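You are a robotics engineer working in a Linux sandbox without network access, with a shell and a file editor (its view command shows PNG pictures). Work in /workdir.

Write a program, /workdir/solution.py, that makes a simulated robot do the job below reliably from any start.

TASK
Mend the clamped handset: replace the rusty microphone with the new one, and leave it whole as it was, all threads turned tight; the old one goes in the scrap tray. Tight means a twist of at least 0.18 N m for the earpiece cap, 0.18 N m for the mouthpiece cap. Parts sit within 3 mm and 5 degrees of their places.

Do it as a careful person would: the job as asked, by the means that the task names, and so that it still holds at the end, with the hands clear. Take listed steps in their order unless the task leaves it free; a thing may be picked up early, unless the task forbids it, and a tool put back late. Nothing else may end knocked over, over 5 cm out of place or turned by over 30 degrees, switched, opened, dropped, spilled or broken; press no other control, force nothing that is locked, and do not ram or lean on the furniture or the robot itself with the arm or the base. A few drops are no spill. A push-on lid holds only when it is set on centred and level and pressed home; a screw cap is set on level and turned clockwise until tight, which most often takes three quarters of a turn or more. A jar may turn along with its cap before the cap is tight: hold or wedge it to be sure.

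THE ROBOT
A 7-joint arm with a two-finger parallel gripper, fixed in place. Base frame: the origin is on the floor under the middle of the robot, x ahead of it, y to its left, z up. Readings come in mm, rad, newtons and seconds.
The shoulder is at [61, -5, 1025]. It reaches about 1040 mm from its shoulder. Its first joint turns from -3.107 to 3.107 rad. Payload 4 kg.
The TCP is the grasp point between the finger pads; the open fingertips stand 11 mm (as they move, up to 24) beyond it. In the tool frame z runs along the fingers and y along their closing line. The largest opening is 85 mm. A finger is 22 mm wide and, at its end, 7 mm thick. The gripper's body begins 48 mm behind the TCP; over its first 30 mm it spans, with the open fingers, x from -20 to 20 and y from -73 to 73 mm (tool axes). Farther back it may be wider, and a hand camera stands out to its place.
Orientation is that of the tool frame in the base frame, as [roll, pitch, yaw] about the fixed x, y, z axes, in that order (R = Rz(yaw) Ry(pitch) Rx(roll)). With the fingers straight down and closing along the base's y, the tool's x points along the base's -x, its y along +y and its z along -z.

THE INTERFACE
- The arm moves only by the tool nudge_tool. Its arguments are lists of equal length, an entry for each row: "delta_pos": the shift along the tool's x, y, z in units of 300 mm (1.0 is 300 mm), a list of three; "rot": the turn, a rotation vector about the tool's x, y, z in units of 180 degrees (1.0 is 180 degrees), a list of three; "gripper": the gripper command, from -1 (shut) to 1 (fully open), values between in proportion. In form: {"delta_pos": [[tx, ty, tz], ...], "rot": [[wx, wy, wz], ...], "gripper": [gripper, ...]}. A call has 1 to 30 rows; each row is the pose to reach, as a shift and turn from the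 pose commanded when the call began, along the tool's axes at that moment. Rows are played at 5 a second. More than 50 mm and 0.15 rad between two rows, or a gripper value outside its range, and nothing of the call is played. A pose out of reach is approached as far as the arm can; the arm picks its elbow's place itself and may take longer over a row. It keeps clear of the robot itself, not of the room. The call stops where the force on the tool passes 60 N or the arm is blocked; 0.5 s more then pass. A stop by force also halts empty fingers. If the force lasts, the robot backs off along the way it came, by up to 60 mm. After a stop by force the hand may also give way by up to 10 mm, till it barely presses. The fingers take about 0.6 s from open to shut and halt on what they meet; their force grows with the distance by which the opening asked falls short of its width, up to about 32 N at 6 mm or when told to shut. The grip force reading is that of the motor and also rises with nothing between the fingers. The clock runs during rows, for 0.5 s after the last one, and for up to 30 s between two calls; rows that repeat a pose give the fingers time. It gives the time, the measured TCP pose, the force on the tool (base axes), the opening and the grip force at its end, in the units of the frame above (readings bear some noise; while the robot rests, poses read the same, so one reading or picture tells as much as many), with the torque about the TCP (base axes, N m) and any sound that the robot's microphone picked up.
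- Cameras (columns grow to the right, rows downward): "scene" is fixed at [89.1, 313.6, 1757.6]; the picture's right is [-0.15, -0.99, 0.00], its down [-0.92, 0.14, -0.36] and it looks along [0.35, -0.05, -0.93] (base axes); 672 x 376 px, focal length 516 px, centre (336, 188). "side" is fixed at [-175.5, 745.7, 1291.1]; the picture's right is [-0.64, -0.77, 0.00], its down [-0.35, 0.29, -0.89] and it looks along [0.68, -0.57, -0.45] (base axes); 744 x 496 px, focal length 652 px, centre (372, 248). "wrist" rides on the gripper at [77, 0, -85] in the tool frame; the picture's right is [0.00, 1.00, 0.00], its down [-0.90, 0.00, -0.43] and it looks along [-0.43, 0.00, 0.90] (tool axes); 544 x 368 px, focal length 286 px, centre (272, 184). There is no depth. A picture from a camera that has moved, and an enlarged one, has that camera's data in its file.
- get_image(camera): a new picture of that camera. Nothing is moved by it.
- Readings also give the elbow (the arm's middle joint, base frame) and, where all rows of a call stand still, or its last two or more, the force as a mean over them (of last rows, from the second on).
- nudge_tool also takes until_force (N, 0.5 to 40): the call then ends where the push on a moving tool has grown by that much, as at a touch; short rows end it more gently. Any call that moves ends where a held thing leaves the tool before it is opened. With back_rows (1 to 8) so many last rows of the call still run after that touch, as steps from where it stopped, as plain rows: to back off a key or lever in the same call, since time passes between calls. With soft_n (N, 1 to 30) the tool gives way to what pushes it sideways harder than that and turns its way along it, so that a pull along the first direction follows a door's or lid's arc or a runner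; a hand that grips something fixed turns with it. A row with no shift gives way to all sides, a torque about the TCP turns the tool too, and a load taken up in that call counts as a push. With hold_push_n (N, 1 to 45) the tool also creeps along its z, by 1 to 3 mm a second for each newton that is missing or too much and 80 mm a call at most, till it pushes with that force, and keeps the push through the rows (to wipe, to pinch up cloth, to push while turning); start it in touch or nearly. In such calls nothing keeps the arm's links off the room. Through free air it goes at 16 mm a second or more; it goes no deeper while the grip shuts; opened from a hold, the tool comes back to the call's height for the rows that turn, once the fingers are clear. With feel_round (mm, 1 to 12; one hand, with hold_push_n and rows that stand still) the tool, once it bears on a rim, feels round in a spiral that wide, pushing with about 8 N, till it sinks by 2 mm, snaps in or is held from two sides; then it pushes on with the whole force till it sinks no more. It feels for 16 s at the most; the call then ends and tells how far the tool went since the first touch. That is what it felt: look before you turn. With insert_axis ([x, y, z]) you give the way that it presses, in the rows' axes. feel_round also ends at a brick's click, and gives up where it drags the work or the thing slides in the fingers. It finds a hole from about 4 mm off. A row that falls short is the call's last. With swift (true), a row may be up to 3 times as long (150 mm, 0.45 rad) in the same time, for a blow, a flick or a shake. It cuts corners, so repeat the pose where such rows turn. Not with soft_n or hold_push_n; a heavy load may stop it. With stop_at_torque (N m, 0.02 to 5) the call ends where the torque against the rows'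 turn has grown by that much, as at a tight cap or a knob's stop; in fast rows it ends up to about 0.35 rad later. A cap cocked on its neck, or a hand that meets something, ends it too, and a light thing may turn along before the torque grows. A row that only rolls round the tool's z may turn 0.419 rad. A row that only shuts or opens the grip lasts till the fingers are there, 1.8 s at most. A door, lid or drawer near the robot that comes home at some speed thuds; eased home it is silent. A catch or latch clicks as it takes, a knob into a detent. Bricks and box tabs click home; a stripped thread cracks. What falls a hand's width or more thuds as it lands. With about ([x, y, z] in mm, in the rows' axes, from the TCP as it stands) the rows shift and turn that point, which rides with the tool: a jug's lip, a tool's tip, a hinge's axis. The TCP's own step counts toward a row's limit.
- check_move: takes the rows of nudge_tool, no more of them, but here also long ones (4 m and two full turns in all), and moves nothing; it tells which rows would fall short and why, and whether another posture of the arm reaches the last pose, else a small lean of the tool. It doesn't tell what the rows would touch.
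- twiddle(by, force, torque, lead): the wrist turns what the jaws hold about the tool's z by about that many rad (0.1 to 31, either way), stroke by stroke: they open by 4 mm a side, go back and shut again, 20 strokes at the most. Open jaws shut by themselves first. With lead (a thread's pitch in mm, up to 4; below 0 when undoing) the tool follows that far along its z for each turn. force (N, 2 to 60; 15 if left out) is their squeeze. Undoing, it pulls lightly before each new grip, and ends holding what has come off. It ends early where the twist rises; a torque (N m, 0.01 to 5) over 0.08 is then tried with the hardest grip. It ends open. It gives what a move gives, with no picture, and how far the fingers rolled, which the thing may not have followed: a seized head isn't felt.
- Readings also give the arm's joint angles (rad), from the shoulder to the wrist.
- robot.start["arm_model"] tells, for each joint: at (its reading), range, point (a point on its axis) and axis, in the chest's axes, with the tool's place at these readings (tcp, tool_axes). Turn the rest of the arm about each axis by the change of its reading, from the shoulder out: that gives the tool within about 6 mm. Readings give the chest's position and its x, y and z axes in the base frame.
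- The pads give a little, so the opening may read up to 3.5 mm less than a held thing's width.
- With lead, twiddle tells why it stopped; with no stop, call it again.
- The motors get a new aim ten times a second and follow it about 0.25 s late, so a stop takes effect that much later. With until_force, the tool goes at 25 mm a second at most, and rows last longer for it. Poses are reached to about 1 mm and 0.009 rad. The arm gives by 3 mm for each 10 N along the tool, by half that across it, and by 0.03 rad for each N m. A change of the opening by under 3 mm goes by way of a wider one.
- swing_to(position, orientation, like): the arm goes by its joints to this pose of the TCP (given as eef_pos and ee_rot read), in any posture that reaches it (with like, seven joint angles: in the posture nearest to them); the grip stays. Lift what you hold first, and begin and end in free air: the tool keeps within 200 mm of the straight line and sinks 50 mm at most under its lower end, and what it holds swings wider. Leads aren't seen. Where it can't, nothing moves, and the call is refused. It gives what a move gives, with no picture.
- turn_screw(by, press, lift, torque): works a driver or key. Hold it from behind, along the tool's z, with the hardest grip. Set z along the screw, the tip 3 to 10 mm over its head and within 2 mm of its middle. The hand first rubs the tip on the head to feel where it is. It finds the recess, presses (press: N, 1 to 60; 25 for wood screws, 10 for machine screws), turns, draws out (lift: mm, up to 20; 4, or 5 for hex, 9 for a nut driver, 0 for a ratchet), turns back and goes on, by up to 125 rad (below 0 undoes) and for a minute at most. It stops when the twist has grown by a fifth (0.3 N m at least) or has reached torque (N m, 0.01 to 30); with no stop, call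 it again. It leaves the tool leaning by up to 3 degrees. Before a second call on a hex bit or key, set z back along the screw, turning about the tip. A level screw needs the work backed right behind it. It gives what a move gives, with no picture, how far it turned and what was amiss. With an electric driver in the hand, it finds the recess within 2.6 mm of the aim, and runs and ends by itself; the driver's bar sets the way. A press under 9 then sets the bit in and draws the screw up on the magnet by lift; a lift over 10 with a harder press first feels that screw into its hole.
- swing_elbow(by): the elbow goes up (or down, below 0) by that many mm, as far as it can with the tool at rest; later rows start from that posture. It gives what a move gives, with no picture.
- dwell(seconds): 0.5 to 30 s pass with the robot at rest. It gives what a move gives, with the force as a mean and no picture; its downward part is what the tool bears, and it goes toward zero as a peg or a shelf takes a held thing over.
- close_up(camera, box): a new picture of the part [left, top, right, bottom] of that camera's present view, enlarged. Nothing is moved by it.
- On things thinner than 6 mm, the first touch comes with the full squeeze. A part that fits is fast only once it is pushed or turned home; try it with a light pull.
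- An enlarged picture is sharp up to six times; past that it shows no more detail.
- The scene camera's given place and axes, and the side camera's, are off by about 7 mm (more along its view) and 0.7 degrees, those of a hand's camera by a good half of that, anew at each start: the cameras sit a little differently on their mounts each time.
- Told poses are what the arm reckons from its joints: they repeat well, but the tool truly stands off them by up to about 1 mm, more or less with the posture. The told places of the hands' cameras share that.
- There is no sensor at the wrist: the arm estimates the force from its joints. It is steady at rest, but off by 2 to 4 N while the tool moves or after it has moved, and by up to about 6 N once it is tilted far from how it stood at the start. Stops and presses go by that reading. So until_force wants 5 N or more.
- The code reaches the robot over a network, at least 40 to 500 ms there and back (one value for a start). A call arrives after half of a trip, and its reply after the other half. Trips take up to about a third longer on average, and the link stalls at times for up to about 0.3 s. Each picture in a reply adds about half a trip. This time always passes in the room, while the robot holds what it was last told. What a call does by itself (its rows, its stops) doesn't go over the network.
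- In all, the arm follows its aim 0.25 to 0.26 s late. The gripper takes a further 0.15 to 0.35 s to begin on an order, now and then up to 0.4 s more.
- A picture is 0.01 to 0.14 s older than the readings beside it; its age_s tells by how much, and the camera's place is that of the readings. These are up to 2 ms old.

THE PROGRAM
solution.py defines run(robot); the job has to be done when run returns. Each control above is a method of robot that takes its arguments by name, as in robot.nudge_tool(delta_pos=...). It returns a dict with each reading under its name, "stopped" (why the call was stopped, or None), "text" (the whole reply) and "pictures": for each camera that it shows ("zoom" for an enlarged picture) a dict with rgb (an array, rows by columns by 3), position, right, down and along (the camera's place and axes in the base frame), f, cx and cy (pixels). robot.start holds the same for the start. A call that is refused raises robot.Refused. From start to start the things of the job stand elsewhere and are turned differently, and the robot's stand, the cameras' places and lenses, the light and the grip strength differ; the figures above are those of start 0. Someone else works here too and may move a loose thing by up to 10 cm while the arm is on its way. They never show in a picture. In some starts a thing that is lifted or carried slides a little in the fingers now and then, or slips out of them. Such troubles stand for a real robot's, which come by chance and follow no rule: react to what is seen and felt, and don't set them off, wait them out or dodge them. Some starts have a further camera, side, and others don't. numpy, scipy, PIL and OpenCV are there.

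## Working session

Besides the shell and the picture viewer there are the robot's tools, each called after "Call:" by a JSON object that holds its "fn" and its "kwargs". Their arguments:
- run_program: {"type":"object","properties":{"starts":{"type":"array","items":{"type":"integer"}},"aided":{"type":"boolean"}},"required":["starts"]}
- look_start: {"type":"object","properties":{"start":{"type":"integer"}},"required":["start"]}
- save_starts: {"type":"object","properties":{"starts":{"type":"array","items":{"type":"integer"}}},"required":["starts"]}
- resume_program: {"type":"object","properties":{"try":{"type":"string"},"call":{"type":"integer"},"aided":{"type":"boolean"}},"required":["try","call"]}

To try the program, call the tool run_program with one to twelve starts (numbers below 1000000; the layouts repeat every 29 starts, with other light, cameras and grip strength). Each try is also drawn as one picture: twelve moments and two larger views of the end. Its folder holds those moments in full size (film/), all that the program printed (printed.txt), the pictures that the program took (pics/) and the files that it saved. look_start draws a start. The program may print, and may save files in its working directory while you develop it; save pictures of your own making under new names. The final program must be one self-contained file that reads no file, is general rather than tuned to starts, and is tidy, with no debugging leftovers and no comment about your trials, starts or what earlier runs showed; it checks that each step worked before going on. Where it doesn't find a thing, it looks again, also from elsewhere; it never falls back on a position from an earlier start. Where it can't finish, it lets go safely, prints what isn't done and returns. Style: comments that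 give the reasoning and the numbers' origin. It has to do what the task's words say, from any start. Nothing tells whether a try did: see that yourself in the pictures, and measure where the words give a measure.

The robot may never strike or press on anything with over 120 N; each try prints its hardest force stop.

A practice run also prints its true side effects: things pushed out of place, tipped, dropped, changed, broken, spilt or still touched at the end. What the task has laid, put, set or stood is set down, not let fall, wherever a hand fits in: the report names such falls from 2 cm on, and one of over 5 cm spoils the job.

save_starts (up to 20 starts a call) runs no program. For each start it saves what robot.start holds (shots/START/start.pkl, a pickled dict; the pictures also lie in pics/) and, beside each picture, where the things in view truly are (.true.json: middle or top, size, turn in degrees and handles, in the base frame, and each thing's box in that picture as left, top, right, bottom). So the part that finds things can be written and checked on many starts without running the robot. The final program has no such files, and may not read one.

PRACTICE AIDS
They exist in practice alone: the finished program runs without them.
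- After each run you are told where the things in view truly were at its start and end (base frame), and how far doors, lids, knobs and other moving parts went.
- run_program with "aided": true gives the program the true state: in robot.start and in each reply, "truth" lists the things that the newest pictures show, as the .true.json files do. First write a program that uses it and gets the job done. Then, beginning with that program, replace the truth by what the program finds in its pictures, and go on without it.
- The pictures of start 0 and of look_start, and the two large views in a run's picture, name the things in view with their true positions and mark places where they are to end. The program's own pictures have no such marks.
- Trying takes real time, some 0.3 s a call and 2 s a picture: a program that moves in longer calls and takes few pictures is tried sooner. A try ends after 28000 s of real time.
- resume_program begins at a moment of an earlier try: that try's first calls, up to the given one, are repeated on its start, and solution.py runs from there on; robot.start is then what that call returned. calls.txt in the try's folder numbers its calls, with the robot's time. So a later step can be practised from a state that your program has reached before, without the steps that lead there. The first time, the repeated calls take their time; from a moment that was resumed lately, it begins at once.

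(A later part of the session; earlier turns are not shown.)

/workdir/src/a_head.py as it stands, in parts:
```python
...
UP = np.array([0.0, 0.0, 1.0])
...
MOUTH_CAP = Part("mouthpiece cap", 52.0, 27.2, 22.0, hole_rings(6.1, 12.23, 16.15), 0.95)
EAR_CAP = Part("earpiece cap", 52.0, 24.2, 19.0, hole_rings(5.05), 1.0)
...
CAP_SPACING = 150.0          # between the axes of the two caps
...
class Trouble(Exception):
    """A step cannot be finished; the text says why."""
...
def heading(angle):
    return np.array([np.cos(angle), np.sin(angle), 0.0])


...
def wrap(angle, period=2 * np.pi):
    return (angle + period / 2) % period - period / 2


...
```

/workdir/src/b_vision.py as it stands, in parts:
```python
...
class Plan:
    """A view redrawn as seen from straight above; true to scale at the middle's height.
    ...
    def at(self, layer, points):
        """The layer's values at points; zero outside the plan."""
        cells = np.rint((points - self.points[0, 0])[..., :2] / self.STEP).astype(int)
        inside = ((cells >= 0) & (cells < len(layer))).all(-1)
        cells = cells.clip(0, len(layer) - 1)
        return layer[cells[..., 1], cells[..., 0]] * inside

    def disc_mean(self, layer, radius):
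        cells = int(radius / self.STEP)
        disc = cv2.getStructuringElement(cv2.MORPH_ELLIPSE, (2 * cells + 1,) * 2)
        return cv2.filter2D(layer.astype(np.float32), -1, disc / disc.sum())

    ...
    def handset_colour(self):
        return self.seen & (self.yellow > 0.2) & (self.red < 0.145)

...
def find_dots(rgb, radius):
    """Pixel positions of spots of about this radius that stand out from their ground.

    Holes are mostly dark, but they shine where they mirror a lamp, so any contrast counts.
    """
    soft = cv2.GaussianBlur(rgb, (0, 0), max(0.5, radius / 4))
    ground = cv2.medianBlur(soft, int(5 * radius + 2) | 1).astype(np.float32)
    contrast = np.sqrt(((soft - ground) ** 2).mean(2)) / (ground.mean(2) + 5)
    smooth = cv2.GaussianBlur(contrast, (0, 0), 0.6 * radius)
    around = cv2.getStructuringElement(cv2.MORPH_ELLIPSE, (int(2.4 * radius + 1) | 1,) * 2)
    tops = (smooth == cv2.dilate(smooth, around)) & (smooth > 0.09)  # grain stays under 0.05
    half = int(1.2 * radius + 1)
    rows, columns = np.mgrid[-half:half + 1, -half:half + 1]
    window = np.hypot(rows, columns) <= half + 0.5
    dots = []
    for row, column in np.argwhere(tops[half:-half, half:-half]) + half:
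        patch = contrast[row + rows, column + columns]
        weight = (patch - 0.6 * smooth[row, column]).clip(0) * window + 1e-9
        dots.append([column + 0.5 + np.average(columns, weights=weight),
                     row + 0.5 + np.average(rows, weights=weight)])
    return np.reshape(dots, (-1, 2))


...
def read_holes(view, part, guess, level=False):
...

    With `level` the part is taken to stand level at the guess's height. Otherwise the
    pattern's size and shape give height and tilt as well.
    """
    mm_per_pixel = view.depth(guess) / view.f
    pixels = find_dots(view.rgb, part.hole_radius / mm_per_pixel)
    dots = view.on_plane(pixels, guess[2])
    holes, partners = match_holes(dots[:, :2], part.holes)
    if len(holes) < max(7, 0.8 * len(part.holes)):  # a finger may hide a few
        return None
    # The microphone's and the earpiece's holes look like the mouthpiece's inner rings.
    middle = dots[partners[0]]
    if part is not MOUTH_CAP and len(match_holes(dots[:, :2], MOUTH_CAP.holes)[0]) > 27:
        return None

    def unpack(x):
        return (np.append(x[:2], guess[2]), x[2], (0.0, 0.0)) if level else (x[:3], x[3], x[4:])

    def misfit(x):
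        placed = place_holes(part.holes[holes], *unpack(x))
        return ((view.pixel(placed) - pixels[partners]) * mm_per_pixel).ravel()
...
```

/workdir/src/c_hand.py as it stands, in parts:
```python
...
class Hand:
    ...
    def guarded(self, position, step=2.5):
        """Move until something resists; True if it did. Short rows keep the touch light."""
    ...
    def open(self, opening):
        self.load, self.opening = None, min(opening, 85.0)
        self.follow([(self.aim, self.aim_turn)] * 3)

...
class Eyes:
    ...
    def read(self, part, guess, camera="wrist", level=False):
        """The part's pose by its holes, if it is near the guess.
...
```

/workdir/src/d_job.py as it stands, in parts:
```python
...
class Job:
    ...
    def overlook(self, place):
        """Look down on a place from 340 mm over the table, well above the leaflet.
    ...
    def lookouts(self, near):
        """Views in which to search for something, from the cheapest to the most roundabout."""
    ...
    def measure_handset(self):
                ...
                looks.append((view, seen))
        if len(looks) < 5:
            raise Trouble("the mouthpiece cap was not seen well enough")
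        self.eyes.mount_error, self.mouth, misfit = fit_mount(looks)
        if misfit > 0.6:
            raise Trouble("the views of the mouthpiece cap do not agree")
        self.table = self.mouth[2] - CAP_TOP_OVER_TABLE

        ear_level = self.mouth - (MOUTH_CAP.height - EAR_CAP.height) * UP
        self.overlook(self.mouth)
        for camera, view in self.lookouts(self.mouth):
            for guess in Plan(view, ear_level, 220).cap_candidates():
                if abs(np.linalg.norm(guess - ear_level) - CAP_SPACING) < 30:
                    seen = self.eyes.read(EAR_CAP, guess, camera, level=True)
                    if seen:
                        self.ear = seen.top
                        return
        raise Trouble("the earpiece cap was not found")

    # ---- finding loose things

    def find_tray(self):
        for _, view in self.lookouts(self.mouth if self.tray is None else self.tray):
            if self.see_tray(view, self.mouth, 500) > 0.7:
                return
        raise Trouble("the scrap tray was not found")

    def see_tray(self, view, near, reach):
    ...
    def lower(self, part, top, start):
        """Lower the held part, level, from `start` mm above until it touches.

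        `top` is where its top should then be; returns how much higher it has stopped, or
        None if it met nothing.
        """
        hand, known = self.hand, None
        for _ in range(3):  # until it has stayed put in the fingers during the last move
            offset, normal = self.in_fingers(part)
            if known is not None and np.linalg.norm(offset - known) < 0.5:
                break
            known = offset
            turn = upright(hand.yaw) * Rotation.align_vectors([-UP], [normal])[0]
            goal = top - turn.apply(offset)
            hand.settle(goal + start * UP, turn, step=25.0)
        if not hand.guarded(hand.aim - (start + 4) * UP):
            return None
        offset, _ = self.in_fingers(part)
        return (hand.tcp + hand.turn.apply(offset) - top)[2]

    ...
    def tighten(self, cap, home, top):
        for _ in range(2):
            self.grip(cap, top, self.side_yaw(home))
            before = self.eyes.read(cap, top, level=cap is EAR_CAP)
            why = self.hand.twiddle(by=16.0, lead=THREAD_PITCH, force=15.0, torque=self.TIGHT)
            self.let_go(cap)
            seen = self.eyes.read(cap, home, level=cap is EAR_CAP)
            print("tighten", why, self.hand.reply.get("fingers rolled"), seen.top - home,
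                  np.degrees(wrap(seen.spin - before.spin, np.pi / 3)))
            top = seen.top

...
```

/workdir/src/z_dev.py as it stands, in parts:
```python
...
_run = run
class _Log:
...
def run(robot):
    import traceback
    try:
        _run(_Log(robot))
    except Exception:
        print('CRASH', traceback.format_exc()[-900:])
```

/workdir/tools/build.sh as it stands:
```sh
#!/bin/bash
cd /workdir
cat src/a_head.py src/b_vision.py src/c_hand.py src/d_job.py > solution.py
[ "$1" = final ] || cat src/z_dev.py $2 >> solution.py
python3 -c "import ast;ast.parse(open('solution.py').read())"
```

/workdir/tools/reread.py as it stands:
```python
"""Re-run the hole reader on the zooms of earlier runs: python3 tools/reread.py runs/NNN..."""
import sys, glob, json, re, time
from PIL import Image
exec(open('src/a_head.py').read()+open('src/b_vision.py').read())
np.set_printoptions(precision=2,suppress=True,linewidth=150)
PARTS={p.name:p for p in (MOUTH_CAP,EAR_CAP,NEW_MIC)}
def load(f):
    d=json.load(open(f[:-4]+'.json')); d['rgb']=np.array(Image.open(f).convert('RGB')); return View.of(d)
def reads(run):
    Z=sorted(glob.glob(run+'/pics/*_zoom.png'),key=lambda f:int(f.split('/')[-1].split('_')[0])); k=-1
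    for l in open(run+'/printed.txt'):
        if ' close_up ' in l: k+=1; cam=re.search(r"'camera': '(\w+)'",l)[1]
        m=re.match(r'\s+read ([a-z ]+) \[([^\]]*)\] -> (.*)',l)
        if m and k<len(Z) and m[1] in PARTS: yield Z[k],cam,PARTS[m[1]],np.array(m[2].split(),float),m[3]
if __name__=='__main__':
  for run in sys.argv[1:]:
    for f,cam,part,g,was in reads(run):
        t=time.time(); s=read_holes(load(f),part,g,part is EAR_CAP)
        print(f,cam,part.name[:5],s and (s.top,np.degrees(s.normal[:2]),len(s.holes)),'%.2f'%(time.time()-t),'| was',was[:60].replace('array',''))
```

```bash
cd /workdir && python3 - <<'E'
p='src/b_vision.py'
s=open(p).read()
s=s.replace("(smooth > 0.09)  # grain stays under 0.05","(smooth > 0.055)  # grain gives 0.01 to 0.03")
s=s.replace("max(7, 0.8 * len(part.holes)):  # a finger may hide a few","max(7, 0.7 * len(part.holes)):  # a finger or glare may hide some")
s=s.replace("MOUTH_CAP.holes)[0]) > 27:","MOUTH_CAP.holes)[0]) > 24:")
open(p,'w').write(s)

p='src/d_job.py'
s=open(p).read()
a=s.index("        ear_level = self.mouth"); b=s.index("    # ---- finding loose things")
s=s[:a]+'''        # The earpiece is where the handset's colour fills a disc at the right distance.
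        level = self.mouth - (MOUTH_CAP.height - EAR_CAP.height) * UP
        ring = level + CAP_SPACING * np.array([heading(a) for a in np.radians(range(0, 360, 2))])
        self.overlook(self.mouth)
        for camera, view in self.lookouts(self.mouth):
            plan = Plan(view, level, 220)
            guess = ring[plan.at(plan.disc_mean(plan.handset_colour(), 28), ring).argmax()]
            seen = self.eyes.read(EAR_CAP, guess, camera, level=True)
            if seen:
                self.ear = seen.top
                return
        raise Trouble("the earpiece cap was not found")

'''+s[b:]
s=s.replace('''        if not hand.guarded(hand.aim - (start + 4) * UP):
            return None
''','''        hand.guarded(hand.aim - (start + 7) * UP)
''')
s=s.replace('''            print("tighten", why, self.hand.reply.get("fingers rolled"), seen.top - home,
                  np.degrees(wrap(seen.spin - before.spin, np.pi / 3)))
            top = seen.top''','''            print("tighten", why, self.hand.reply.get("fingers rolled"), seen and seen.top - home,
                  seen and before and np.degrees(wrap(seen.spin - before.spin, np.pi / 3)))
            top = home''')
open(p,'w').write(s)
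p='src/z_dev.py'
s=open(p).read()
s=s.replace('''    try:
        _run(_Log(robot))
    except Exception:
        print('CRASH', traceback.format_exc()[-900:])''','''    log = _Log(robot)
    try:
        _run(log)
    except Exception:
        print('CRASH', traceback.format_exc()[-900:])
        log.dwell(seconds=2); log.get_image(camera='wrist'); log.get_image(camera='scene')''')
open(p,'w').write(s)
E
python3 tools/reread.py runs/009_start0 | sed 's/array//g' | awk '{print $1,$2,$3,$4,$(NF-0)}' | tail -3; python3 tools/reread.py runs/009_start0 | tail -1; tools/build.sh
```

```text
runs/009_start0/pics/142_zoom.png wrist mouth (([511.33, 5.3
runs/009_start0/pics/147_zoom.png wrist mouth (([511.36, 5.4,
runs/009_start0/pics/152_zoom.png wrist mouth (([512.05, None
runs/009_start0/pics/152_zoom.png wrist mouth (array([512.05, 238.36, 816.27]), array([-0.58,  0.31]), 37) 0.07 | was None
```

Call:
{"fn": "run_program", "kwargs": {"starts": [1,2,3,4,5,6,7,8], "aided": true}}

```text
start 1: the program ran to its end; ended at 358 s after 162 calls; force stops 0; side effects: none; picture: runs/010_start1/film.png
truly, at the start (base frame, mm): new microphone middle [325.0, 356.0, 749.0], turned 161.0 degrees; earpiece cap middle [407.0, 484.0, 802.0], turned -45.0 degrees; mouthpiece cap middle [513.0, 378.0, 803.0], turned -45.0 degrees; scrap tray top [231.0, 472.0, 744.0], turned 128.0 degrees; scrap tray middle [231.0, 472.0, 755.0], turned -52.0 degrees; blue lead middle [87.0, 639.0, 742.0]
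truly, at the end (base frame, mm): new microphone middle [513.0, 379.0, 802.0], turned 161.0 degrees; earpiece cap middle [407.0, 484.0, 802.0], turned -56.0 degrees; mouthpiece cap middle [513.0, 378.0, 803.0], turned 99.0 degrees; rusty microphone middle [231.0, 470.0, 753.0], turned -35.0 degrees; scrap tray top [231.0, 472.0, 744.0], turned 128.0 degrees; scrap tray middle [231.0, 472.0, 755.0], turned -52.0 degrees; handset leaflet middle [677.0, 623.0, 873.0], turned -32.0 degrees; pocket router middle [272.0, 774.0, 768.0], turned -45.0 degrees; blue plug middle [189.0, 701.0, 744.0], turned -45.0 degrees; blue lead middle [87.0, 639.0, 742.0]; blue plug middle [150.0, 741.0, 744.0], turned -45.0 degrees; television power button middle [654.0, 796.0, 1060.0], slid to -0.0 (shut 0.0, open 2.0); travel speaker middle [197.0, 840.0, 775.0], turned -45.0 degrees
truly, parts that move: television power button slides from 0 (shut) to 2 (open) mm: -0 at the start, -0 to -0 on the way, -0 at the end
    read earpiece cap [406.8  484.26 813.79] -> (array([406.86, 484.31, 813.79]), array([0., 0.]), 14.8, 7)
   #147 twidd t329.8 p[406.7, 484.6, 815.0] y-0.796 w64.7 g0.1 Fz0.8 Tz-0.04 j7 -1.597 {'by': 16.0, 'lead': 3.0, 'force': 15.0, 'torque': 0.35} the twist at the wrist rose to the torque asked for {'fingers rolled': 0.017, 'strokes': 2}
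      TRUE earpiece cap [407.0, 484.0, 802.0] -55.0 0
   #148 nudge t331.5 p[406.7, 484.6, 815.0] y-0.796 w66.0 g0.1 Fz1.2 Tz-0.05 j7 -1.597   
   #149 nudge t332.9 p[406.8, 485.0, 846.4] y-0.796 w66.0 g0.1 Fz1.0 Tz-0.12 j7 -1.604   
   #150 close_up {'camera': 'wrist', 'box': [194, 143, 351, 299]}
      read earpiece cap [406.8  484.26 813.79] -> (array([406.7 , 484.37, 813.79]), array([0., 0.]), 5.1, 7)
tighten the twist at the wrist rose to the torque asked for None [-0.1   0.12  0.  ] -9.749034949120137
   #151 nudge t334.5 p[407.1, 484.4, 844.8] y-0.702 w74.1 g0.0 Fz2.3 Tz0.0 j7 -1.517   
   #152 close_up {'camera': 'wrist', 'box': [193, 145, 351, 303]}
      read earpiece cap [406.8  484.26 813.79] -> (array([406.65, 484.37, 813.79]), array([0., 0.]), 5.1, 7)
   #153 nudge t336.8 p[406.8, 484.3, 817.2] y-0.702 w74.1 g0.2 Fz1.4 Tz0.23 j7 -1.51 {'until_force': 6.0}  
   #154 nudge t337.8 p[406.2, 483.7, 815.6] y-0.702 w74.1 g0.0 Fz1.4 Tz0.08 j7 -1.51   
   #155 nudge t338.9 p[407.0, 484.5, 815.7] y-0.702 w74.1 g0.0 Fz1.4 Tz0.0 j7 -1.51   
   #156 nudge t341.2 p[406.8, 484.3, 815.5] y-0.703 w51.5 g32.6 Fz2.5 Tz0.06 j7 -1.51   
   #157 close_up {'camera': 'wrist', 'box': [174, 168, 370, 363]}
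      read earpiece cap [406.8  484.26 813.79] -> (array([407.  , 484.32, 813.79]), array([0., 0.]), 5.3, 7)
   #158 twidd t352.8 p[406.2, 484.7, 814.3] y-0.715 w64.5 g0.2 Fz2.6 Tz-0.08 j7 -1.52 {'by': 16.0, 'lead': 3.0, 'force': 15.0, 'torque': 0.35} the twist at the wrist rose to the torque asked for {'fingers rolled': 0.0, 'strokes': 2}
      TRUE earpiece cap [407.0, 484.0, 802.0] -56.0 0
   #159 nudge t354.5 p[406.2, 484.7, 814.3] y-0.715 w66.3 g0.0 Fz3.1 Tz-0.03 j7 -1.52   
   #160 nudge t355.9 p[406.4, 484.7, 845.5] y-0.715 w66.3 g0.0 Fz2.4 Tz-0.17 j7 -1.527   
   #161 close_up {'camera': 'wrist', 'box': [193, 143, 351, 300]}
      read earpiece cap [406.8  484.26 813.79] -> (array([406.86, 484.47, 813.79]), array([0., 0.]), 3.8, 7)
tighten the twist at the wrist rose to the torque asked for None [0.07 0.22 0.  ] -1.4575516160827764
   #162 nudge t357.5 p[406.2, 485.1, 932.2] y-0.716 w66.3 g0.0 Fz2.2 Tz-0.14 j7 -1.555

start 2: the program ran to its end; ended at 139 s after 52 calls; force stops 0; side effects: none; picture: runs/010_start2/film.png
truly, at the start (base frame, mm): new microphone middle [506.0, 419.0, 749.0], turned -170.0 degrees; earpiece cap middle [407.0, 414.0, 802.0], turned -45.0 degrees; mouthpiece cap middle [513.0, 308.0, 803.0], turned -45.0 degrees; scrap tray top [417.0, 196.0, 744.0], turned 111.0 degrees; scrap tray middle [417.0, 196.0, 755.0], turned -69.0 degrees; blue lead middle [87.0, 568.0, 742.0]; blue plug middle [189.0, 631.0, 744.0], turned -45.0 degrees; pocket router middle [272.0, 703.0, 768.0], turned -45.0 degrees; handset leaflet middle [595.0, 539.0, 873.0], turned -42.0 degrees; blue plug middle [150.0, 670.0, 744.0], turned -45.0 degrees
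truly, at the end (base frame, mm): new microphone middle [506.0, 419.0, 749.0], turned -170.0 degrees; earpiece cap middle [407.0, 414.0, 802.0], turned -45.0 degrees; mouthpiece cap middle [665.0, 230.0, 754.0], turned 100.0 degrees; rusty microphone middle [513.0, 308.0, 802.0], turned -45.0 degrees; scrap tray middle [417.0, 196.0, 755.0], turned -69.0 degrees; handset leaflet middle [595.0, 539.0, 873.0], turned -42.0 degrees
7.53]), array([0.03, 0.06]), 14.6, 37)
   #40 nudge t41.9 p[512.5, 307.8, 818.7] y2.112 w74.1 g0.0 Fz1.0 Tz0.03 j7 1.735 {'until_force': 6.0}  
   #41 nudge t42.9 p[512.4, 307.6, 816.5] y2.112 w74.1 g0.1 Fz1.1 Tz0.05 j7 1.737   
   #42 nudge t45.1 p[512.2, 307.8, 817.1] y2.112 w51.5 g40.8 Fz3.9 Tz0.03 j7 1.737   
   #43 twidd t117.1 p[511.1, 306.8, 831.0] y-2.26 w51.5 g40.4 Fz0.6 Tz-0.22 j7 2.913 {'by': -20.0, 'lead': -3.0, 'force': 20.0} it has come off its thread and is still held {'fingers rolled': -14.486, 'strokes': 6}
      TRUE mouthpiece cap [512.0, 307.0, 815.0] 64.0 0
   #44 nudge t118.3 p[511.0, 306.7, 830.8] y-2.26 w51.5 g40.3 Fz0.4 Tz-0.15 j7 2.913   
   #45 nudge t120.6 p[511.8, 307.0, 849.3] y-2.26 w51.5 g40.0 Fz-0.7 Tz-0.16 j7 2.929 {'until_force': 6.0}  
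      TRUE mouthpiece cap [513.0, 308.0, 834.0] 64.0 0
   #46 nudge t127.3 p[543.6, 226.5, 872.7] y-0.024 w51.5 g40.3 Fz-0.3 Tz-0.06 j7 -0.384   
      TRUE mouthpiece cap [543.0, 227.0, 857.0] -168.0 1
   #47 nudge t131.4 p[561.0, 181.0, 872.2] y-2.257 w51.5 g40.2 Fz-0.3 Tz-0.03 j7 -2.192   
      TRUE mouthpiece cap [562.0, 181.0, 857.0] 64.0 1
   #48 get_image {'camera': 'wrist'}
      TRUE rusty microphone [513.0, 308.0, 802.0] -45.0 0
   #49 nudge t135.6 p[561.1, 182.0, 872.1] y-0.387 w0.0 g30.5 Fz1.1 Tz-0.1 j7 -0.607  stopped in row 17: the held thing left the tool; the commanded pose is now the measured on 
      TRUE mouthpiece cap [665.0, 230.0, 754.0] 100.0 0
CRASH Traceback (most recent call last):
  File "solution.py", line 939, in run
    _run(log)
    ~~~~^^^^^
  File "solution.py", line 898, in run
    step()
    ~~~~^^
  File "solution.py", line 829, in remove_cap
    self.go(spot, yaw)
    ~~~~~~~^^^^^^^^^^^
  File "solution.py", line 562, in go
    self.hand.travel(flat(place) + (height or self.cruise) * UP, yaw, self.cruise)
    ~~~~~~~~~~~~~~~~^^^^^^^^^^^^^^^^^^^^^^^^^^^^^^^^^^^^^^^^^^^^^^^^^^^^^^^^^^^^^^
  File "solution.py", line 456, in travel
    self.through_air(poses)
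    ~~~~~~~~~~~~~~~~^^^^^^^
  File "solution.py", line 415, in through_air
    if self.follow(poses + poses[-1:]):
       ~~~~~~~~~~~^^^^^^^^^^^^^^^^^^^^
  File "solution.py", line 398, in follow
    raise Slipped(f"the {part.name} slipped out of the fingers")
<run_path>.Slipped: the mouthpiece cap slipped out of the fingers

   #50 dwell t138.2 p[561.0, 181.9, 872.1] y-0.387 w0.0 g30.2 Fz1.4 Tz-0.11 j7 -0.607 {'seconds': 2}  
   #51 get_image {'camera': 'wrist'}
   #52 get_image {'camera': 'scene'}

start 3: the program ran to its end; ended at 397 s after 163 calls; force stops 0; side effects: none; picture: runs/010_start3/film.png
truly, at the start (base frame, mm): new microphone middle [549.0, 242.0, 749.0], turned 70.0 degrees; earpiece cap middle [407.0, 484.0, 802.0], turned -45.0 degrees; mouthpiece cap middle [513.0, 378.0, 803.0], turned -45.0 degrees; scrap tray top [350.0, 335.0, 744.0], turned 33.0 degrees; scrap tray middle [350.0, 335.0, 755.0], turned -147.0 degrees; handset leaflet middle [555.0, 648.0, 873.0], turned -33.0 degrees
truly, at the end (base frame, mm): new microphone middle [512.0, 379.0, 802.0], turned 70.0 degrees; earpiece cap middle [407.0, 484.0, 802.0], turned -56.0 degrees; mouthpiece cap middle [513.0, 378.0, 803.0], turned 92.0 degrees; rusty microphone middle [351.0, 334.0, 753.0], turned -40.0 degrees; scrap tray top [350.0, 335.0, 744.0], turned 33.0 degrees; handset leaflet middle [555.0, 648.0, 873.0], turned -33.0 degrees; scrap tray middle [350.0, 335.0, 755.0], turned -147.0 degrees; pocket router middle [272.0, 774.0, 768.0], turned -45.0 degrees; blue plug middle [189.0, 701.0, 744.0], turned -45.0 degrees; blue lead middle [87.0, 639.0, 742.0]; blue plug middle [150.0, 741.0, 744.0], turned -45.0 degrees; television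 power button middle [655.0, 796.0, 1060.0], slid to -0.0 (shut 0.0, open 2.0)
truly, parts that move: television power button slides from 0 (shut) to 2 (open) mm: -0 at the start, -0 to -0 on the way, -0 at the end
 -1.508   
   #148 close_up {'camera': 'wrist', 'box': [173, 168, 369, 363]}
      read earpiece cap [407.1  484.92 814.17] -> (array([407.17, 484.8 , 814.17]), array([0., 0.]), 15.2, 7)
   #149 twidd t367.7 p[406.6, 485.1, 816.1] y-0.773 w65.6 g0.0 Fz0.4 Tz0.02 j7 -1.569 {'by': 16.0, 'lead': 3.0, 'force': 15.0, 'torque': 0.35} the twist at the wrist rose to the torque asked for {'fingers rolled': 0.017, 'strokes': 2}
      TRUE earpiece cap [407.0, 484.0, 802.0] -54.0 0
   #150 nudge t369.2 p[406.6, 485.1, 816.0] y-0.773 w65.6 g0.1 Fz0.1 Tz0.02 j7 -1.569   
   #151 nudge t370.9 p[406.7, 485.5, 847.5] y-0.773 w65.6 g0.0 Fz0.1 Tz-0.07 j7 -1.578   
   #152 close_up {'camera': 'wrist', 'box': [193, 142, 350, 298]}
      read earpiece cap [407.1  484.92 814.17] -> (array([407.12, 484.85, 814.17]), array([0., 0.]), 6.2, 7)
tighten the twist at the wrist rose to the torque asked for None [ 0.02 -0.07  0.  ] -8.973337241145398
   #153 nudge t373.0 p[407.6, 485.2, 845.2] y-0.702 w74.8 g0.0 Fz1.1 Tz-0.05 j7 -1.515   
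   #154 close_up {'camera': 'wrist', 'box': [194, 145, 352, 304]}
      read earpiece cap [407.1  484.92 814.17] -> (array([407.46, 484.58, 814.17]), array([0., 0.]), 6.2, 7)
   #155 nudge t375.7 p[407.3, 485.0, 817.6] y-0.702 w74.8 g0.0 Fz0.6 Tz0.07 j7 -1.508 {'until_force': 6.0}  
   #156 nudge t376.9 p[407.1, 484.5, 815.9] y-0.702 w74.8 g0.1 Fz1.0 Tz0.05 j7 -1.508   
   #157 nudge t379.4 p[407.0, 484.4, 816.0] y-0.702 w51.7 g33.9 Fz3.2 Tz0.09 j7 -1.506   
   #158 close_up {'camera': 'wrist', 'box': [172, 168, 368, 364]}
      read earpiece cap [407.1  484.92 814.17] -> (array([407.  , 484.74, 814.17]), array([0., 0.]), 6.2, 7)
   #159 twidd t391.6 p[407.0, 485.0, 815.2] y-0.714 w64.3 g0.1 Fz0.5 Tz-0.03 j7 -1.517 {'by': 16.0, 'lead': 3.0, 'force': 15.0, 'torque': 0.35} the twist at the wrist rose to the torque asked for {'fingers rolled': 0.0, 'strokes': 2}
      TRUE earpiece cap [407.0, 484.0, 802.0] -56.0 0
   #160 nudge t393.5 p[407.0, 485.1, 815.3] y-0.714 w66.3 g0.1 Fz0.0 Tz-0.01 j7 -1.517   
   #161 nudge t395.1 p[407.2, 484.4, 846.5] y-0.714 w66.3 g0.0 Fz-0.1 Tz-0.23 j7 -1.524   
   #162 close_up {'camera': 'wrist', 'box': [192, 145, 349, 302]}
      read earpiece cap [407.1  484.92 814.17] -> (array([407.14, 484.77, 814.17]), array([0., 0.]), 4.5, 7)
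tighten the twist at the wrist rose to the torque asked for None [ 0.04 -0.16  0.  ] -1.6857665690335193
   #163 nudge t397.3 p[408.1, 484.2, 932.9] y-0.716 w66.3 g0.0 Fz0.4 Tz0.12 j7 -1.543

start 4: the program ran to its end; ended at 385 s after 166 calls; force stops 0; side effects: none; picture: runs/010_start4/film.png
truly, at the start (base frame, mm): new microphone middle [515.0, 336.0, 749.0], turned 129.0 degrees; earpiece cap middle [407.0, 343.0, 802.0], turned -45.0 degrees; mouthpiece cap middle [513.0, 237.0, 803.0], turned -45.0 degrees; scrap tray top [281.0, 262.0, 744.0], turned 162.0 degrees; scrap tray middle [281.0, 262.0, 755.0], turned -18.0 degrees
truly, at the end (base frame, mm): new microphone middle [513.0, 237.0, 802.0], turned 128.0 degrees; earpiece cap middle [407.0, 343.0, 802.0], turned -48.0 degrees; mouthpiece cap middle [513.0, 237.0, 803.0], turned 100.0 degrees; rusty microphone middle [280.0, 263.0, 753.0], turned -45.0 degrees; scrap tray top [281.0, 262.0, 744.0], turned 162.0 degrees; scrap tray middle [281.0, 262.0, 755.0], turned -18.0 degrees; handset leaflet middle [597.0, 464.0, 873.0], turned -48.0 degrees; pocket router middle [272.0, 632.0, 768.0], turned -45.0 degrees; blue plug middle [189.0, 560.0, 744.0], turned -45.0 degrees; blue lead middle [87.0, 497.0, 742.0]; blue plug middle [150.0, 599.0, 744.0], turned -45.0 degrees; television power button middle [655.0, 654.0, 1060.0], slid to -0.0 (shut 0.0, open 2.0); travel speaker middle [197.0, 699.0, 775.0], turned -45.0 degrees
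truly, parts that move: television power button slides from 0 (shut) to 2 (open) mm: -0 at the start, -0 to -0 on the way, -0 at the end
0 j7 -1.459   
   #151 close_up {'camera': 'wrist', 'box': [175, 168, 369, 363]}
      read earpiece cap [405.82 341.78 815.59] -> (array([406.  , 341.99, 815.59]), array([0., 0.]), 15.4, 7)
   #152 twidd t358.2 p[406.1, 341.8, 818.3] y-1.04 w65.6 g0.0 Fz0.7 Tz0.1 j7 -1.587 {'by': 16.0, 'lead': 3.0, 'force': 15.0, 'torque': 0.35} the twist at the wrist rose to the torque asked for {'fingers rolled': 0.035, 'strokes': 2}
      TRUE earpiece cap [407.0, 343.0, 802.0] -49.0 0
   #153 nudge t359.5 p[406.1, 341.7, 818.2] y-1.04 w65.6 g0.1 Fz0.5 Tz0.11 j7 -1.587   
   #154 nudge t361.0 p[406.1, 341.1, 849.8] y-1.04 w65.6 g0.1 Fz-1.3 Tz-0.01 j7 -1.602   
   #155 close_up {'camera': 'wrist', 'box': [193, 144, 347, 299]}
      read earpiece cap [405.82 341.78 815.59] -> (array([405.82, 341.9 , 815.59]), array([0., 0.]), 11.9, 7)
tighten the twist at the wrist rose to the torque asked for None [0.   0.13 0.  ] -3.516551408495086
   #156 nudge t363.0 p[406.0, 341.3, 846.5] y-0.874 w74.5 g0.0 Fz-2.8 Tz0.08 j7 -1.471   
   #157 close_up {'camera': 'wrist', 'box': [192, 146, 350, 304]}
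      read earpiece cap [405.82 341.78 815.59] -> (array([405.99, 341.75, 815.59]), array([0., 0.]), 11.9, 7)
   #158 nudge t365.4 p[405.9, 341.5, 818.9] y-0.876 w74.5 g0.0 Fz0.7 Tz0.07 j7 -1.459 {'until_force': 6.0}  
   #159 nudge t366.5 p[405.9, 341.4, 817.2] y-0.876 w74.5 g0.2 Fz0.4 Tz0.13 j7 -1.459   
   #160 nudge t368.2 p[406.0, 341.5, 817.2] y-0.876 w52.4 g29.0 Fz-0.1 Tz0.06 j7 -1.459   
   #161 close_up {'camera': 'wrist', 'box': [173, 169, 369, 365]}
      read earpiece cap [405.82 341.78 815.59] -> (array([405.95, 342.13, 815.59]), array([0., 0.]), 11.9, 7)
   #162 twidd t380.3 p[405.8, 341.9, 817.2] y-0.969 w65.9 g0.0 Fz-1.4 Tz0.06 j7 -1.531 {'by': 16.0, 'lead': 3.0, 'force': 15.0, 'torque': 0.35} the twist at the wrist rose to the torque asked for {'fingers rolled': 0.017, 'strokes': 2}
      TRUE earpiece cap [407.0, 343.0, 802.0] -48.0 0
   #163 nudge t381.6 p[405.8, 341.9, 817.1] y-0.969 w65.9 g0.1 Fz-1.4 Tz0.05 j7 -1.531   
   #164 nudge t383.0 p[405.6, 341.8, 848.5] y-0.969 w65.9 g0.0 Fz-1.7 Tz0.01 j7 -1.546   
   #165 close_up {'camera': 'wrist', 'box': [192, 143, 349, 300]}
      read earpiece cap [405.82 341.78 815.59] -> (array([405.98, 341.89, 815.59]), array([0., 0.]), 12.3, 7)
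tighten the twist at the wrist rose to the torque asked for None [0.17 0.11 0.  ] 0.3892294553686454
   #166 nudge t384.8 p[405.5, 341.0, 934.0] y-0.969 w65.9 g0.0 Fz-1.4 Tz0.1 j7 -1.585

start 5: the program ran to its end; ended at 10 s after 7 calls; force stops 0; side effects: none; picture: runs/010_start5/film.png
truly, at the start (base frame, mm): new microphone middle [551.0, 212.0, 749.0], turned -1.0 degrees; earpiece cap middle [513.0, 520.0, 802.0], turned -45.0 degrees; mouthpiece cap middle [619.0, 414.0, 803.0], turned -45.0 degrees; scrap tray top [335.0, 478.0, 744.0], turned 115.0 degrees; scrap tray middle [335.0, 478.0, 755.0], turned -65.0 degrees; blue lead middle [193.0, 674.0, 742.0]; green lead middle [105.0, 763.0, 742.0]
truly, at the end (base frame, mm): new microphone middle [551.0, 212.0, 749.0], turned -1.0 degrees; earpiece cap middle [513.0, 520.0, 802.0], turned -45.0 degrees; mouthpiece cap middle [619.0, 414.0, 803.0], turned -45.0 degrees; scrap tray top [335.0, 478.0, 744.0], turned 115.0 degrees; handset leaflet middle [723.0, 656.0, 873.0], turned -29.0 degrees; scrap tray middle [335.0, 478.0, 755.0], turned -65.0 degrees; television power button middle [761.0, 831.0, 1060.0], slid to -0.0 (shut 0.0, open 2.0)
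truly, parts that move: television power button slides from 0 (shut) to 2 (open) mm: -0 at the start, -0 to -0 on the way, -0 at the end
STEP prepare
   #1 get_image {'camera': 'wrist'}
      TRUE new microphone [551.0, 212.0, 749.0] -1.0 0
      TRUE earpiece cap [513.0, 520.0, 802.0] -45.0 0
      TRUE mouthpiece cap [619.0, 414.0, 803.0] -45.0 0
      TRUE scrap tray [335.0, 478.0, 755.0] -65.0 0
   #2 get_image {'camera': 'scene'}
   #3 close_up {'camera': 'scene', 'box': [251, 122, 314, 185]}
      read mouthpiece cap [596.85 425.95 817.2 ] -> (array([614.18, 431.71, 811.66]), array([ 0.14, -1.  ]), 15.3, 37)
   #4 nudge t6.3 p[603.2, 431.0, 962.7] y2.199 w85.1 g0.1 Fz1.8 Tz-0.08 j7 1.536   {'out of reach, approached as far as the arm can': 'row 14 (row 14: joint 4 at its end (1 is at the shoulder); short by 11.0 mm and 0.017 rad)'}
      TEXT out of reach, approached as far as the arm can: row 14 (row 14: joint 4 at its end (1 is at the shoulder); short by 11.0 mm and 0.017 rad)
CRASH ecent call last):
  File "solution.py", line 939, in run
    _run(log)
    ~~~~^^^^^
  File "solution.py", line 898, in run
    step()
    ~~~~^^
  File "solution.py", line 810, in prepare
    self.measure_handset()
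    ~~~~~~~~~~~~~~~~~~~~^^
  File "solution.py", line 607, in measure_handset
    self.go(top, yaw, top[2] + 150.0)
    ~~~~~~~^^^^^^^^^^^^^^^^^^^^^^^^^^
  File "solution.py", line 562, in go
    self.hand.travel(flat(place) + (height or self.cruise) * UP, yaw, self.cruise)
    ~~~~~~~~~~~~~~~~^^^^^^^^^^^^^^^^^^^^^^^^^^^^^^^^^^^^^^^^^^^^^^^^^^^^^^^^^^^^^^
  File "solution.py", line 456, in travel
    self.through_air(poses)
    ~~~~~~~~~~~~~~~~^^^^^^^
  File "solution.py", line 416, in through_air
    raise Trouble("the arm was stopped on its way: "
                  + (self.reply["stopped"] or "out of reach"))
<run_path>.Trouble: the arm was stopped on its way: out of reach

   #5 dwell t9.2 p[603.3, 430.9, 962.8] y2.199 w85.1 g0.0 Fz1.3 Tz-0.09 j7 1.536 {'seconds': 2}  
   #6 get_image {'camera': 'wrist'}
   #7 get_image {'camera': 'scene'}

start 6: the program ran to its end; ended at 347 s after 166 calls; force stops 0; side effects: none; picture: runs/010_start6/film.png
truly, at the start (base frame, mm): new microphone middle [474.0, 198.0, 749.0], turned 23.0 degrees; earpiece cap middle [442.0, 449.0, 802.0], turned -45.0 degrees; mouthpiece cap middle [548.0, 343.0, 803.0], turned -45.0 degrees; scrap tray top [343.0, 380.0, 744.0], turned 133.0 degrees; scrap tray middle [343.0, 380.0, 755.0], turned -47.0 degrees
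truly, at the end (base frame, mm): new microphone middle [549.0, 343.0, 802.0], turned 18.0 degrees; earpiece cap middle [442.0, 449.0, 802.0], turned -57.0 degrees; mouthpiece cap middle [548.0, 343.0, 803.0], turned 81.0 degrees; rusty microphone middle [342.0, 380.0, 753.0], turned -45.0 degrees; scrap tray top [343.0, 380.0, 744.0], turned 133.0 degrees; scrap tray middle [343.0, 380.0, 755.0], turned -47.0 degrees; handset leaflet middle [647.0, 572.0, 873.0], turned -54.0 degrees; pocket router middle [307.0, 738.0, 768.0], turned -45.0 degrees; blue plug middle [225.0, 666.0, 744.0], turned -45.0 degrees; blue lead middle [122.0, 603.0, 742.0]; blue plug middle [185.0, 706.0, 744.0], turned -45.0 degrees
iece cap [442.01 448.92 814.25] -> (array([441.87, 449.19, 814.25]), array([0., 0.]), 15.0, 7)
   #151 twidd t320.5 p[442.2, 449.2, 816.4] y-0.875 w65.2 g0.0 Fz-0.4 Tz-0.1 j7 -1.58 {'by': 16.0, 'lead': 3.0, 'force': 15.0, 'torque': 0.35} the twist at the wrist rose to the torque asked for {'fingers rolled': 0.035, 'strokes': 2}
      TRUE earpiece cap [442.0, 449.0, 802.0] -52.0 0
   #152 nudge t322.2 p[442.2, 449.1, 816.4] y-0.875 w66.4 g0.0 Fz-0.3 Tz-0.09 j7 -1.58   
   #153 nudge t323.5 p[442.1, 449.2, 847.4] y-0.875 w66.4 g0.1 Fz-0.4 Tz-0.09 j7 -1.588   
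   #154 close_up {'camera': 'wrist', 'box': [193, 144, 349, 300]}
      read earpiece cap [442.01 448.92 814.25] -> (array([442.  , 448.95, 814.25]), array([0., 0.]), 7.8, 7)
tighten the twist at the wrist rose to the torque asked for None [-0.01  0.03  0.  ] -7.182382864204202
   #155 nudge t325.0 p[441.8, 448.6, 844.9] y-0.779 w74.5 g0.0 Fz0.9 Tz-0.05 j7 -1.503   
   #156 close_up {'camera': 'wrist', 'box': [191, 146, 350, 304]}
      read earpiece cap [442.01 448.92 814.25] -> (array([441.88, 449.01, 814.25]), array([0., 0.]), 7.8, 7)
   #157 nudge t327.1 p[441.7, 449.3, 817.2] y-0.779 w74.5 g0.1 Fz2.0 Tz-0.1 j7 -1.497 {'until_force': 6.0}  
   #158 nudge t328.0 p[441.6, 449.1, 815.5] y-0.779 w74.5 g0.0 Fz1.7 Tz-0.07 j7 -1.496   
   #159 nudge t329.0 p[441.7, 449.3, 816.8] y-0.779 w74.5 g0.2 Fz0.4 Tz-0.1 j7 -1.496   
   #160 nudge t331.0 p[441.6, 449.2, 816.6] y-0.773 w51.9 g41.6 Fz-1.2 Tz0.14 j7 -1.492   
   #161 close_up {'camera': 'wrist', 'box': [173, 167, 369, 362]}
      read earpiece cap [442.01 448.92 814.25] -> (array([441.86, 449.02, 814.25]), array([0., 0.]), 7.9, 7)
   #162 twidd t342.2 p[442.0, 449.1, 814.9] y-0.761 w65.2 g0.0 Fz0.1 Tz-0.23 j7 -1.482 {'by': 16.0, 'lead': 3.0, 'force': 15.0, 'torque': 0.35} the twist at the wrist rose to the torque asked for {'fingers rolled': 0.0, 'strokes': 2}
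      TRUE earpiece cap [442.0, 449.0, 802.0] -57.0 0
   #163 nudge t343.8 p[442.0, 449.1, 814.9] y-0.761 w66.4 g0.0 Fz0.4 Tz-0.22 j7 -1.482   
   #164 nudge t345.2 p[441.9, 448.6, 846.5] y-0.761 w66.4 g0.1 Fz0.6 Tz-0.09 j7 -1.489   
   #165 close_up {'camera': 'wrist', 'box': [192, 145, 349, 302]}
      read earpiece cap [442.01 448.92 814.25] -> (array([442.11, 448.87, 814.25]), array([0., 0.]), 3.3, 7)
tighten the twist at the wrist rose to the torque asked for None [ 0.1  -0.05  0.  ] -4.601556195667204
   #166 nudge t346.6 p[441.6, 448.6, 933.2] y-0.761 w66.4 g0.1 Fz-0.7 Tz-0.05 j7 -1.51

start 7: the program ran to its end; ended at 382 s after 182 calls; force stops 0; side effects: none; picture: runs/010_start7/film.png
truly, at the start (base frame, mm): new microphone middle [435.0, 106.0, 749.0], turned 169.0 degrees; earpiece cap middle [371.0, 449.0, 802.0], turned -45.0 degrees; mouthpiece cap middle [477.0, 343.0, 803.0], turned -45.0 degrees; scrap tray top [287.0, 309.0, 744.0], turned 180.0 degrees; scrap tray middle [287.0, 309.0, 755.0], turned 0.0 degrees; handset leaflet middle [507.0, 599.0, 873.0], turned -32.0 degrees
truly, at the end (base frame, mm): new microphone middle [477.0, 344.0, 802.0], turned 166.0 degrees; earpiece cap middle [371.0, 449.0, 802.0], turned -56.0 degrees; mouthpiece cap middle [477.0, 343.0, 803.0], turned 94.0 degrees; rusty microphone middle [287.0, 309.0, 753.0], turned -45.0 degrees; scrap tray top [288.0, 309.0, 744.0], turned 180.0 degrees; handset leaflet middle [507.0, 599.0, 873.0], turned -32.0 degrees; scrap tray middle [288.0, 309.0, 755.0], turned 0.0 degrees; pocket router middle [236.0, 738.0, 768.0], turned -45.0 degrees; blue plug middle [154.0, 666.0, 744.0], turned -45.0 degrees; blue lead middle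 [52.0, 603.0, 742.0]; blue plug middle [114.0, 706.0, 744.0], turned -45.0 degrees; television power button middle [619.0, 761.0, 1060.0], slid to -0.0 (shut 0.0, open 2.0); travel speaker middle [161.0, 805.0, 775.0], turned -45.0 degrees
truly, parts that move: television power button slides from 0 (shut) to 2 (open) mm: -0 at the start, -0 to -0 on the way, -0 at the end
[371.16 449.19 813.91] -> (array([371.18, 449.06, 813.91]), array([0., 0.]), 14.9, 7)
   #167 twidd t354.6 p[371.0, 449.6, 815.8] y-0.763 w65.7 g0.0 Fz-0.2 Tz-0.01 j7 -1.546 {'by': 16.0, 'lead': 3.0, 'force': 15.0, 'torque': 0.35} the twist at the wrist rose to the torque asked for {'fingers rolled': 0.017, 'strokes': 2}
      TRUE earpiece cap [371.0, 449.0, 802.0] -54.0 0
   #168 nudge t355.8 p[371.0, 449.6, 815.8] y-0.764 w65.7 g0.0 Fz-0.2 Tz-0.07 j7 -1.546   
   #169 nudge t357.3 p[370.6, 449.7, 847.2] y-0.763 w65.7 g0.0 Fz-0.7 Tz-0.14 j7 -1.559   
   #170 close_up {'camera': 'wrist', 'box': [193, 142, 350, 298]}
      read earpiece cap [371.16 449.19 813.91] -> (array([371.11, 449.18, 813.91]), array([0., 0.]), 5.6, 7)
tighten the twist at the wrist rose to the torque asked for None [-0.05 -0.01  0.  ] -9.25323526402543
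   #171 nudge t359.1 p[371.1, 449.6, 845.2] y-0.693 w74.7 g0.0 Fz-0.2 Tz-0.09 j7 -1.497   
   #172 close_up {'camera': 'wrist', 'box': [193, 144, 351, 302]}
      read earpiece cap [371.16 449.19 813.91] -> (array([371.12, 448.92, 813.91]), array([0., 0.]), 5.7, 7)
   #173 nudge t361.5 p[370.9, 448.8, 818.4] y-0.693 w74.7 g0.1 Fz0.5 Tz-0.01 j7 -1.489 {'until_force': 6.0}  
   #174 nudge t362.6 p[370.8, 449.4, 816.0] y-0.693 w74.7 g0.0 Fz0.1 Tz-0.07 j7 -1.489   
   #175 nudge t363.6 p[370.8, 449.3, 816.1] y-0.693 w74.7 g0.0 Fz0.1 Tz-0.08 j7 -1.489   
   #176 nudge t365.8 p[371.5, 448.7, 815.8] y-0.693 w51.5 g31.1 Fz-0.3 Tz-0.26 j7 -1.487   
   #177 close_up {'camera': 'wrist', 'box': [173, 169, 369, 365]}
      read earpiece cap [371.16 449.19 813.91] -> (array([371.29, 448.79, 813.91]), array([0., 0.]), 5.7, 7)
   #178 twidd t377.4 p[370.9, 449.4, 814.7] y-0.71 w64.5 g0.1 Fz-1.1 Tz-0.26 j7 -1.515 {'by': 16.0, 'lead': 3.0, 'force': 15.0, 'torque': 0.35} the twist at the wrist rose to the torque asked for {'fingers rolled': 0.017, 'strokes': 2}
      TRUE earpiece cap [371.0, 449.0, 802.0] -56.0 0
   #179 nudge t379.1 p[370.9, 449.5, 814.7] y-0.71 w66.3 g0.1 Fz-1.2 Tz-0.18 j7 -1.515   
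   #180 nudge t380.6 p[371.1, 449.3, 845.9] y-0.71 w66.3 g0.1 Fz-1.7 Tz-0.08 j7 -1.524   
   #181 close_up {'camera': 'wrist', 'box': [193, 145, 350, 302]}
      read earpiece cap [371.16 449.19 813.91] -> (array([371.06, 449.04, 813.91]), array([0., 0.]), 4.4, 7)
tighten the twist at the wrist rose to the torque asked for None [-0.1  -0.15  0.  ] -1.2807839522167384
   #182 nudge t382.4 p[371.1, 448.9, 932.6] y-0.71 w66.3 g0.0 Fz-0.8 Tz-0.12 j7 -1.538

start 8: the program ran to its end; ended at 387 s after 178 calls; force stops 0; side effects: none; picture: runs/010_start8/film.png
truly, at the start (base frame, mm): new microphone middle [501.0, 98.0, 749.0], turned 161.0 degrees; earpiece cap middle [477.0, 343.0, 802.0], turned -45.0 degrees; mouthpiece cap middle [583.0, 237.0, 803.0], turned -45.0 degrees; scrap tray top [313.0, 347.0, 744.0], turned 113.0 degrees; scrap tray middle [313.0, 347.0, 755.0], turned -67.0 degrees
truly, at the end (base frame, mm): new microphone middle [583.0, 237.0, 802.0], turned 155.0 degrees; earpiece cap middle [477.0, 343.0, 802.0], turned -48.0 degrees; mouthpiece cap middle [583.0, 237.0, 803.0], turned 78.0 degrees; rusty microphone middle [314.0, 347.0, 753.0], turned -40.0 degrees; scrap tray top [313.0, 347.0, 744.0], turned 113.0 degrees; handset leaflet middle [644.0, 488.0, 873.0], turned -53.0 degrees; scrap tray middle [313.0, 347.0, 755.0], turned -67.0 degrees; pocket router middle [342.0, 632.0, 768.0], turned -45.0 degrees; blue plug middle [260.0, 560.0, 744.0], turned -45.0 degrees; blue lead middle [158.0, 497.0, 742.0]; blue plug middle [220.0, 599.0, 744.0], turned -45.0 degrees; television power button middle [725.0, 654.0, 1060.0], slid to -0.0 (shut 0.0, open 2.0); travel speaker middle [267.0, 699.0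, 775.0], turned -45.0 degrees
truly, parts that move: television power button slides from 0 (shut) to 2 (open) mm: -0 at the start, -0 to -0 on the way, -0 at the end
54   
   #163 close_up {'camera': 'wrist', 'box': [175, 167, 371, 363]}
      read earpiece cap [477.46 342.84 814.68] -> (array([477.33, 343.01, 814.68]), array([0., 0.]), 15.8, 7)
   #164 twidd t360.1 p[477.2, 343.9, 816.3] y-1.072 w65.3 g0.1 Fz1.8 Tz-0.01 j7 -1.562 {'by': 16.0, 'lead': 3.0, 'force': 15.0, 'torque': 0.35} the twist at the wrist rose to the torque asked for {'fingers rolled': 0.035, 'strokes': 2}
      TRUE earpiece cap [477.0, 343.0, 802.0] -50.0 0
   #165 nudge t361.4 p[477.3, 343.9, 816.3] y-1.072 w65.3 g0.0 Fz1.1 Tz-0.03 j7 -1.562   
   #166 nudge t362.9 p[477.4, 343.7, 847.3] y-1.072 w65.6 g0.1 Fz-0.2 Tz-0.12 j7 -1.573   
   #167 close_up {'camera': 'wrist', 'box': [194, 143, 351, 300]}
      read earpiece cap [477.46 342.84 814.68] -> (array([477.12, 342.67, 814.68]), array([0., 0.]), 10.7, 7)
tighten the twist at the wrist rose to the torque asked for None [-0.34 -0.16  0.  ] -5.091186045903084
   #168 nudge t364.8 p[477.6, 342.6, 846.1] y-0.946 w74.2 g0.1 Fz0.2 Tz0.09 j7 -1.463   
   #169 close_up {'camera': 'wrist', 'box': [193, 146, 351, 303]}
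      read earpiece cap [477.46 342.84 814.68] -> (array([477.19, 342.64, 814.68]), array([0., 0.]), 10.8, 7)
   #170 nudge t367.3 p[477.3, 342.7, 818.6] y-0.946 w74.2 g0.1 Fz0.3 Tz0.07 j7 -1.454 {'until_force': 6.0}  
   #171 nudge t368.4 p[477.4, 342.4, 816.9] y-0.946 w74.2 g0.0 Fz0.5 Tz0.12 j7 -1.452   
   #172 nudge t370.3 p[477.8, 342.7, 817.1] y-0.947 w51.8 g29.5 Fz3.6 Tz-0.1 j7 -1.454   
   #173 close_up {'camera': 'wrist', 'box': [176, 169, 370, 363]}
      read earpiece cap [477.46 342.84 814.68] -> (array([477.01, 343.01, 814.68]), array([0., 0.]), 10.8, 7)
   #174 twidd t382.4 p[477.3, 343.5, 816.7] y-1.049 w65.3 g0.1 Fz0.5 Tz0.08 j7 -1.539 {'by': 16.0, 'lead': 3.0, 'force': 15.0, 'torque': 0.35} the twist at the wrist rose to the torque asked for {'fingers rolled': 0.017, 'strokes': 2}
      TRUE earpiece cap [477.0, 343.0, 802.0] -48.0 0
   #175 nudge t383.7 p[477.3, 343.5, 816.7] y-1.049 w65.3 g0.1 Fz-0.3 Tz0.1 j7 -1.539   
   #176 nudge t385.2 p[476.5, 343.8, 848.2] y-1.049 w65.3 g0.0 Fz0.0 Tz-0.06 j7 -1.552   
   #177 close_up {'camera': 'wrist', 'box': [193, 141, 349, 297]}
      read earpiece cap [477.46 342.84 814.68] -> (array([477.12, 342.93, 814.68]), array([0., 0.]), 12.3, 7)
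tighten the twist at the wrist rose to the torque asked for None [-0.34  0.09  0.  ] 1.4989716546963276
   #178 nudge t387.1 p[475.6, 344.0, 933.2] y-1.049 w65.6 g0.0 Fz0.4 Tz-0.05 j7 -1.583
```

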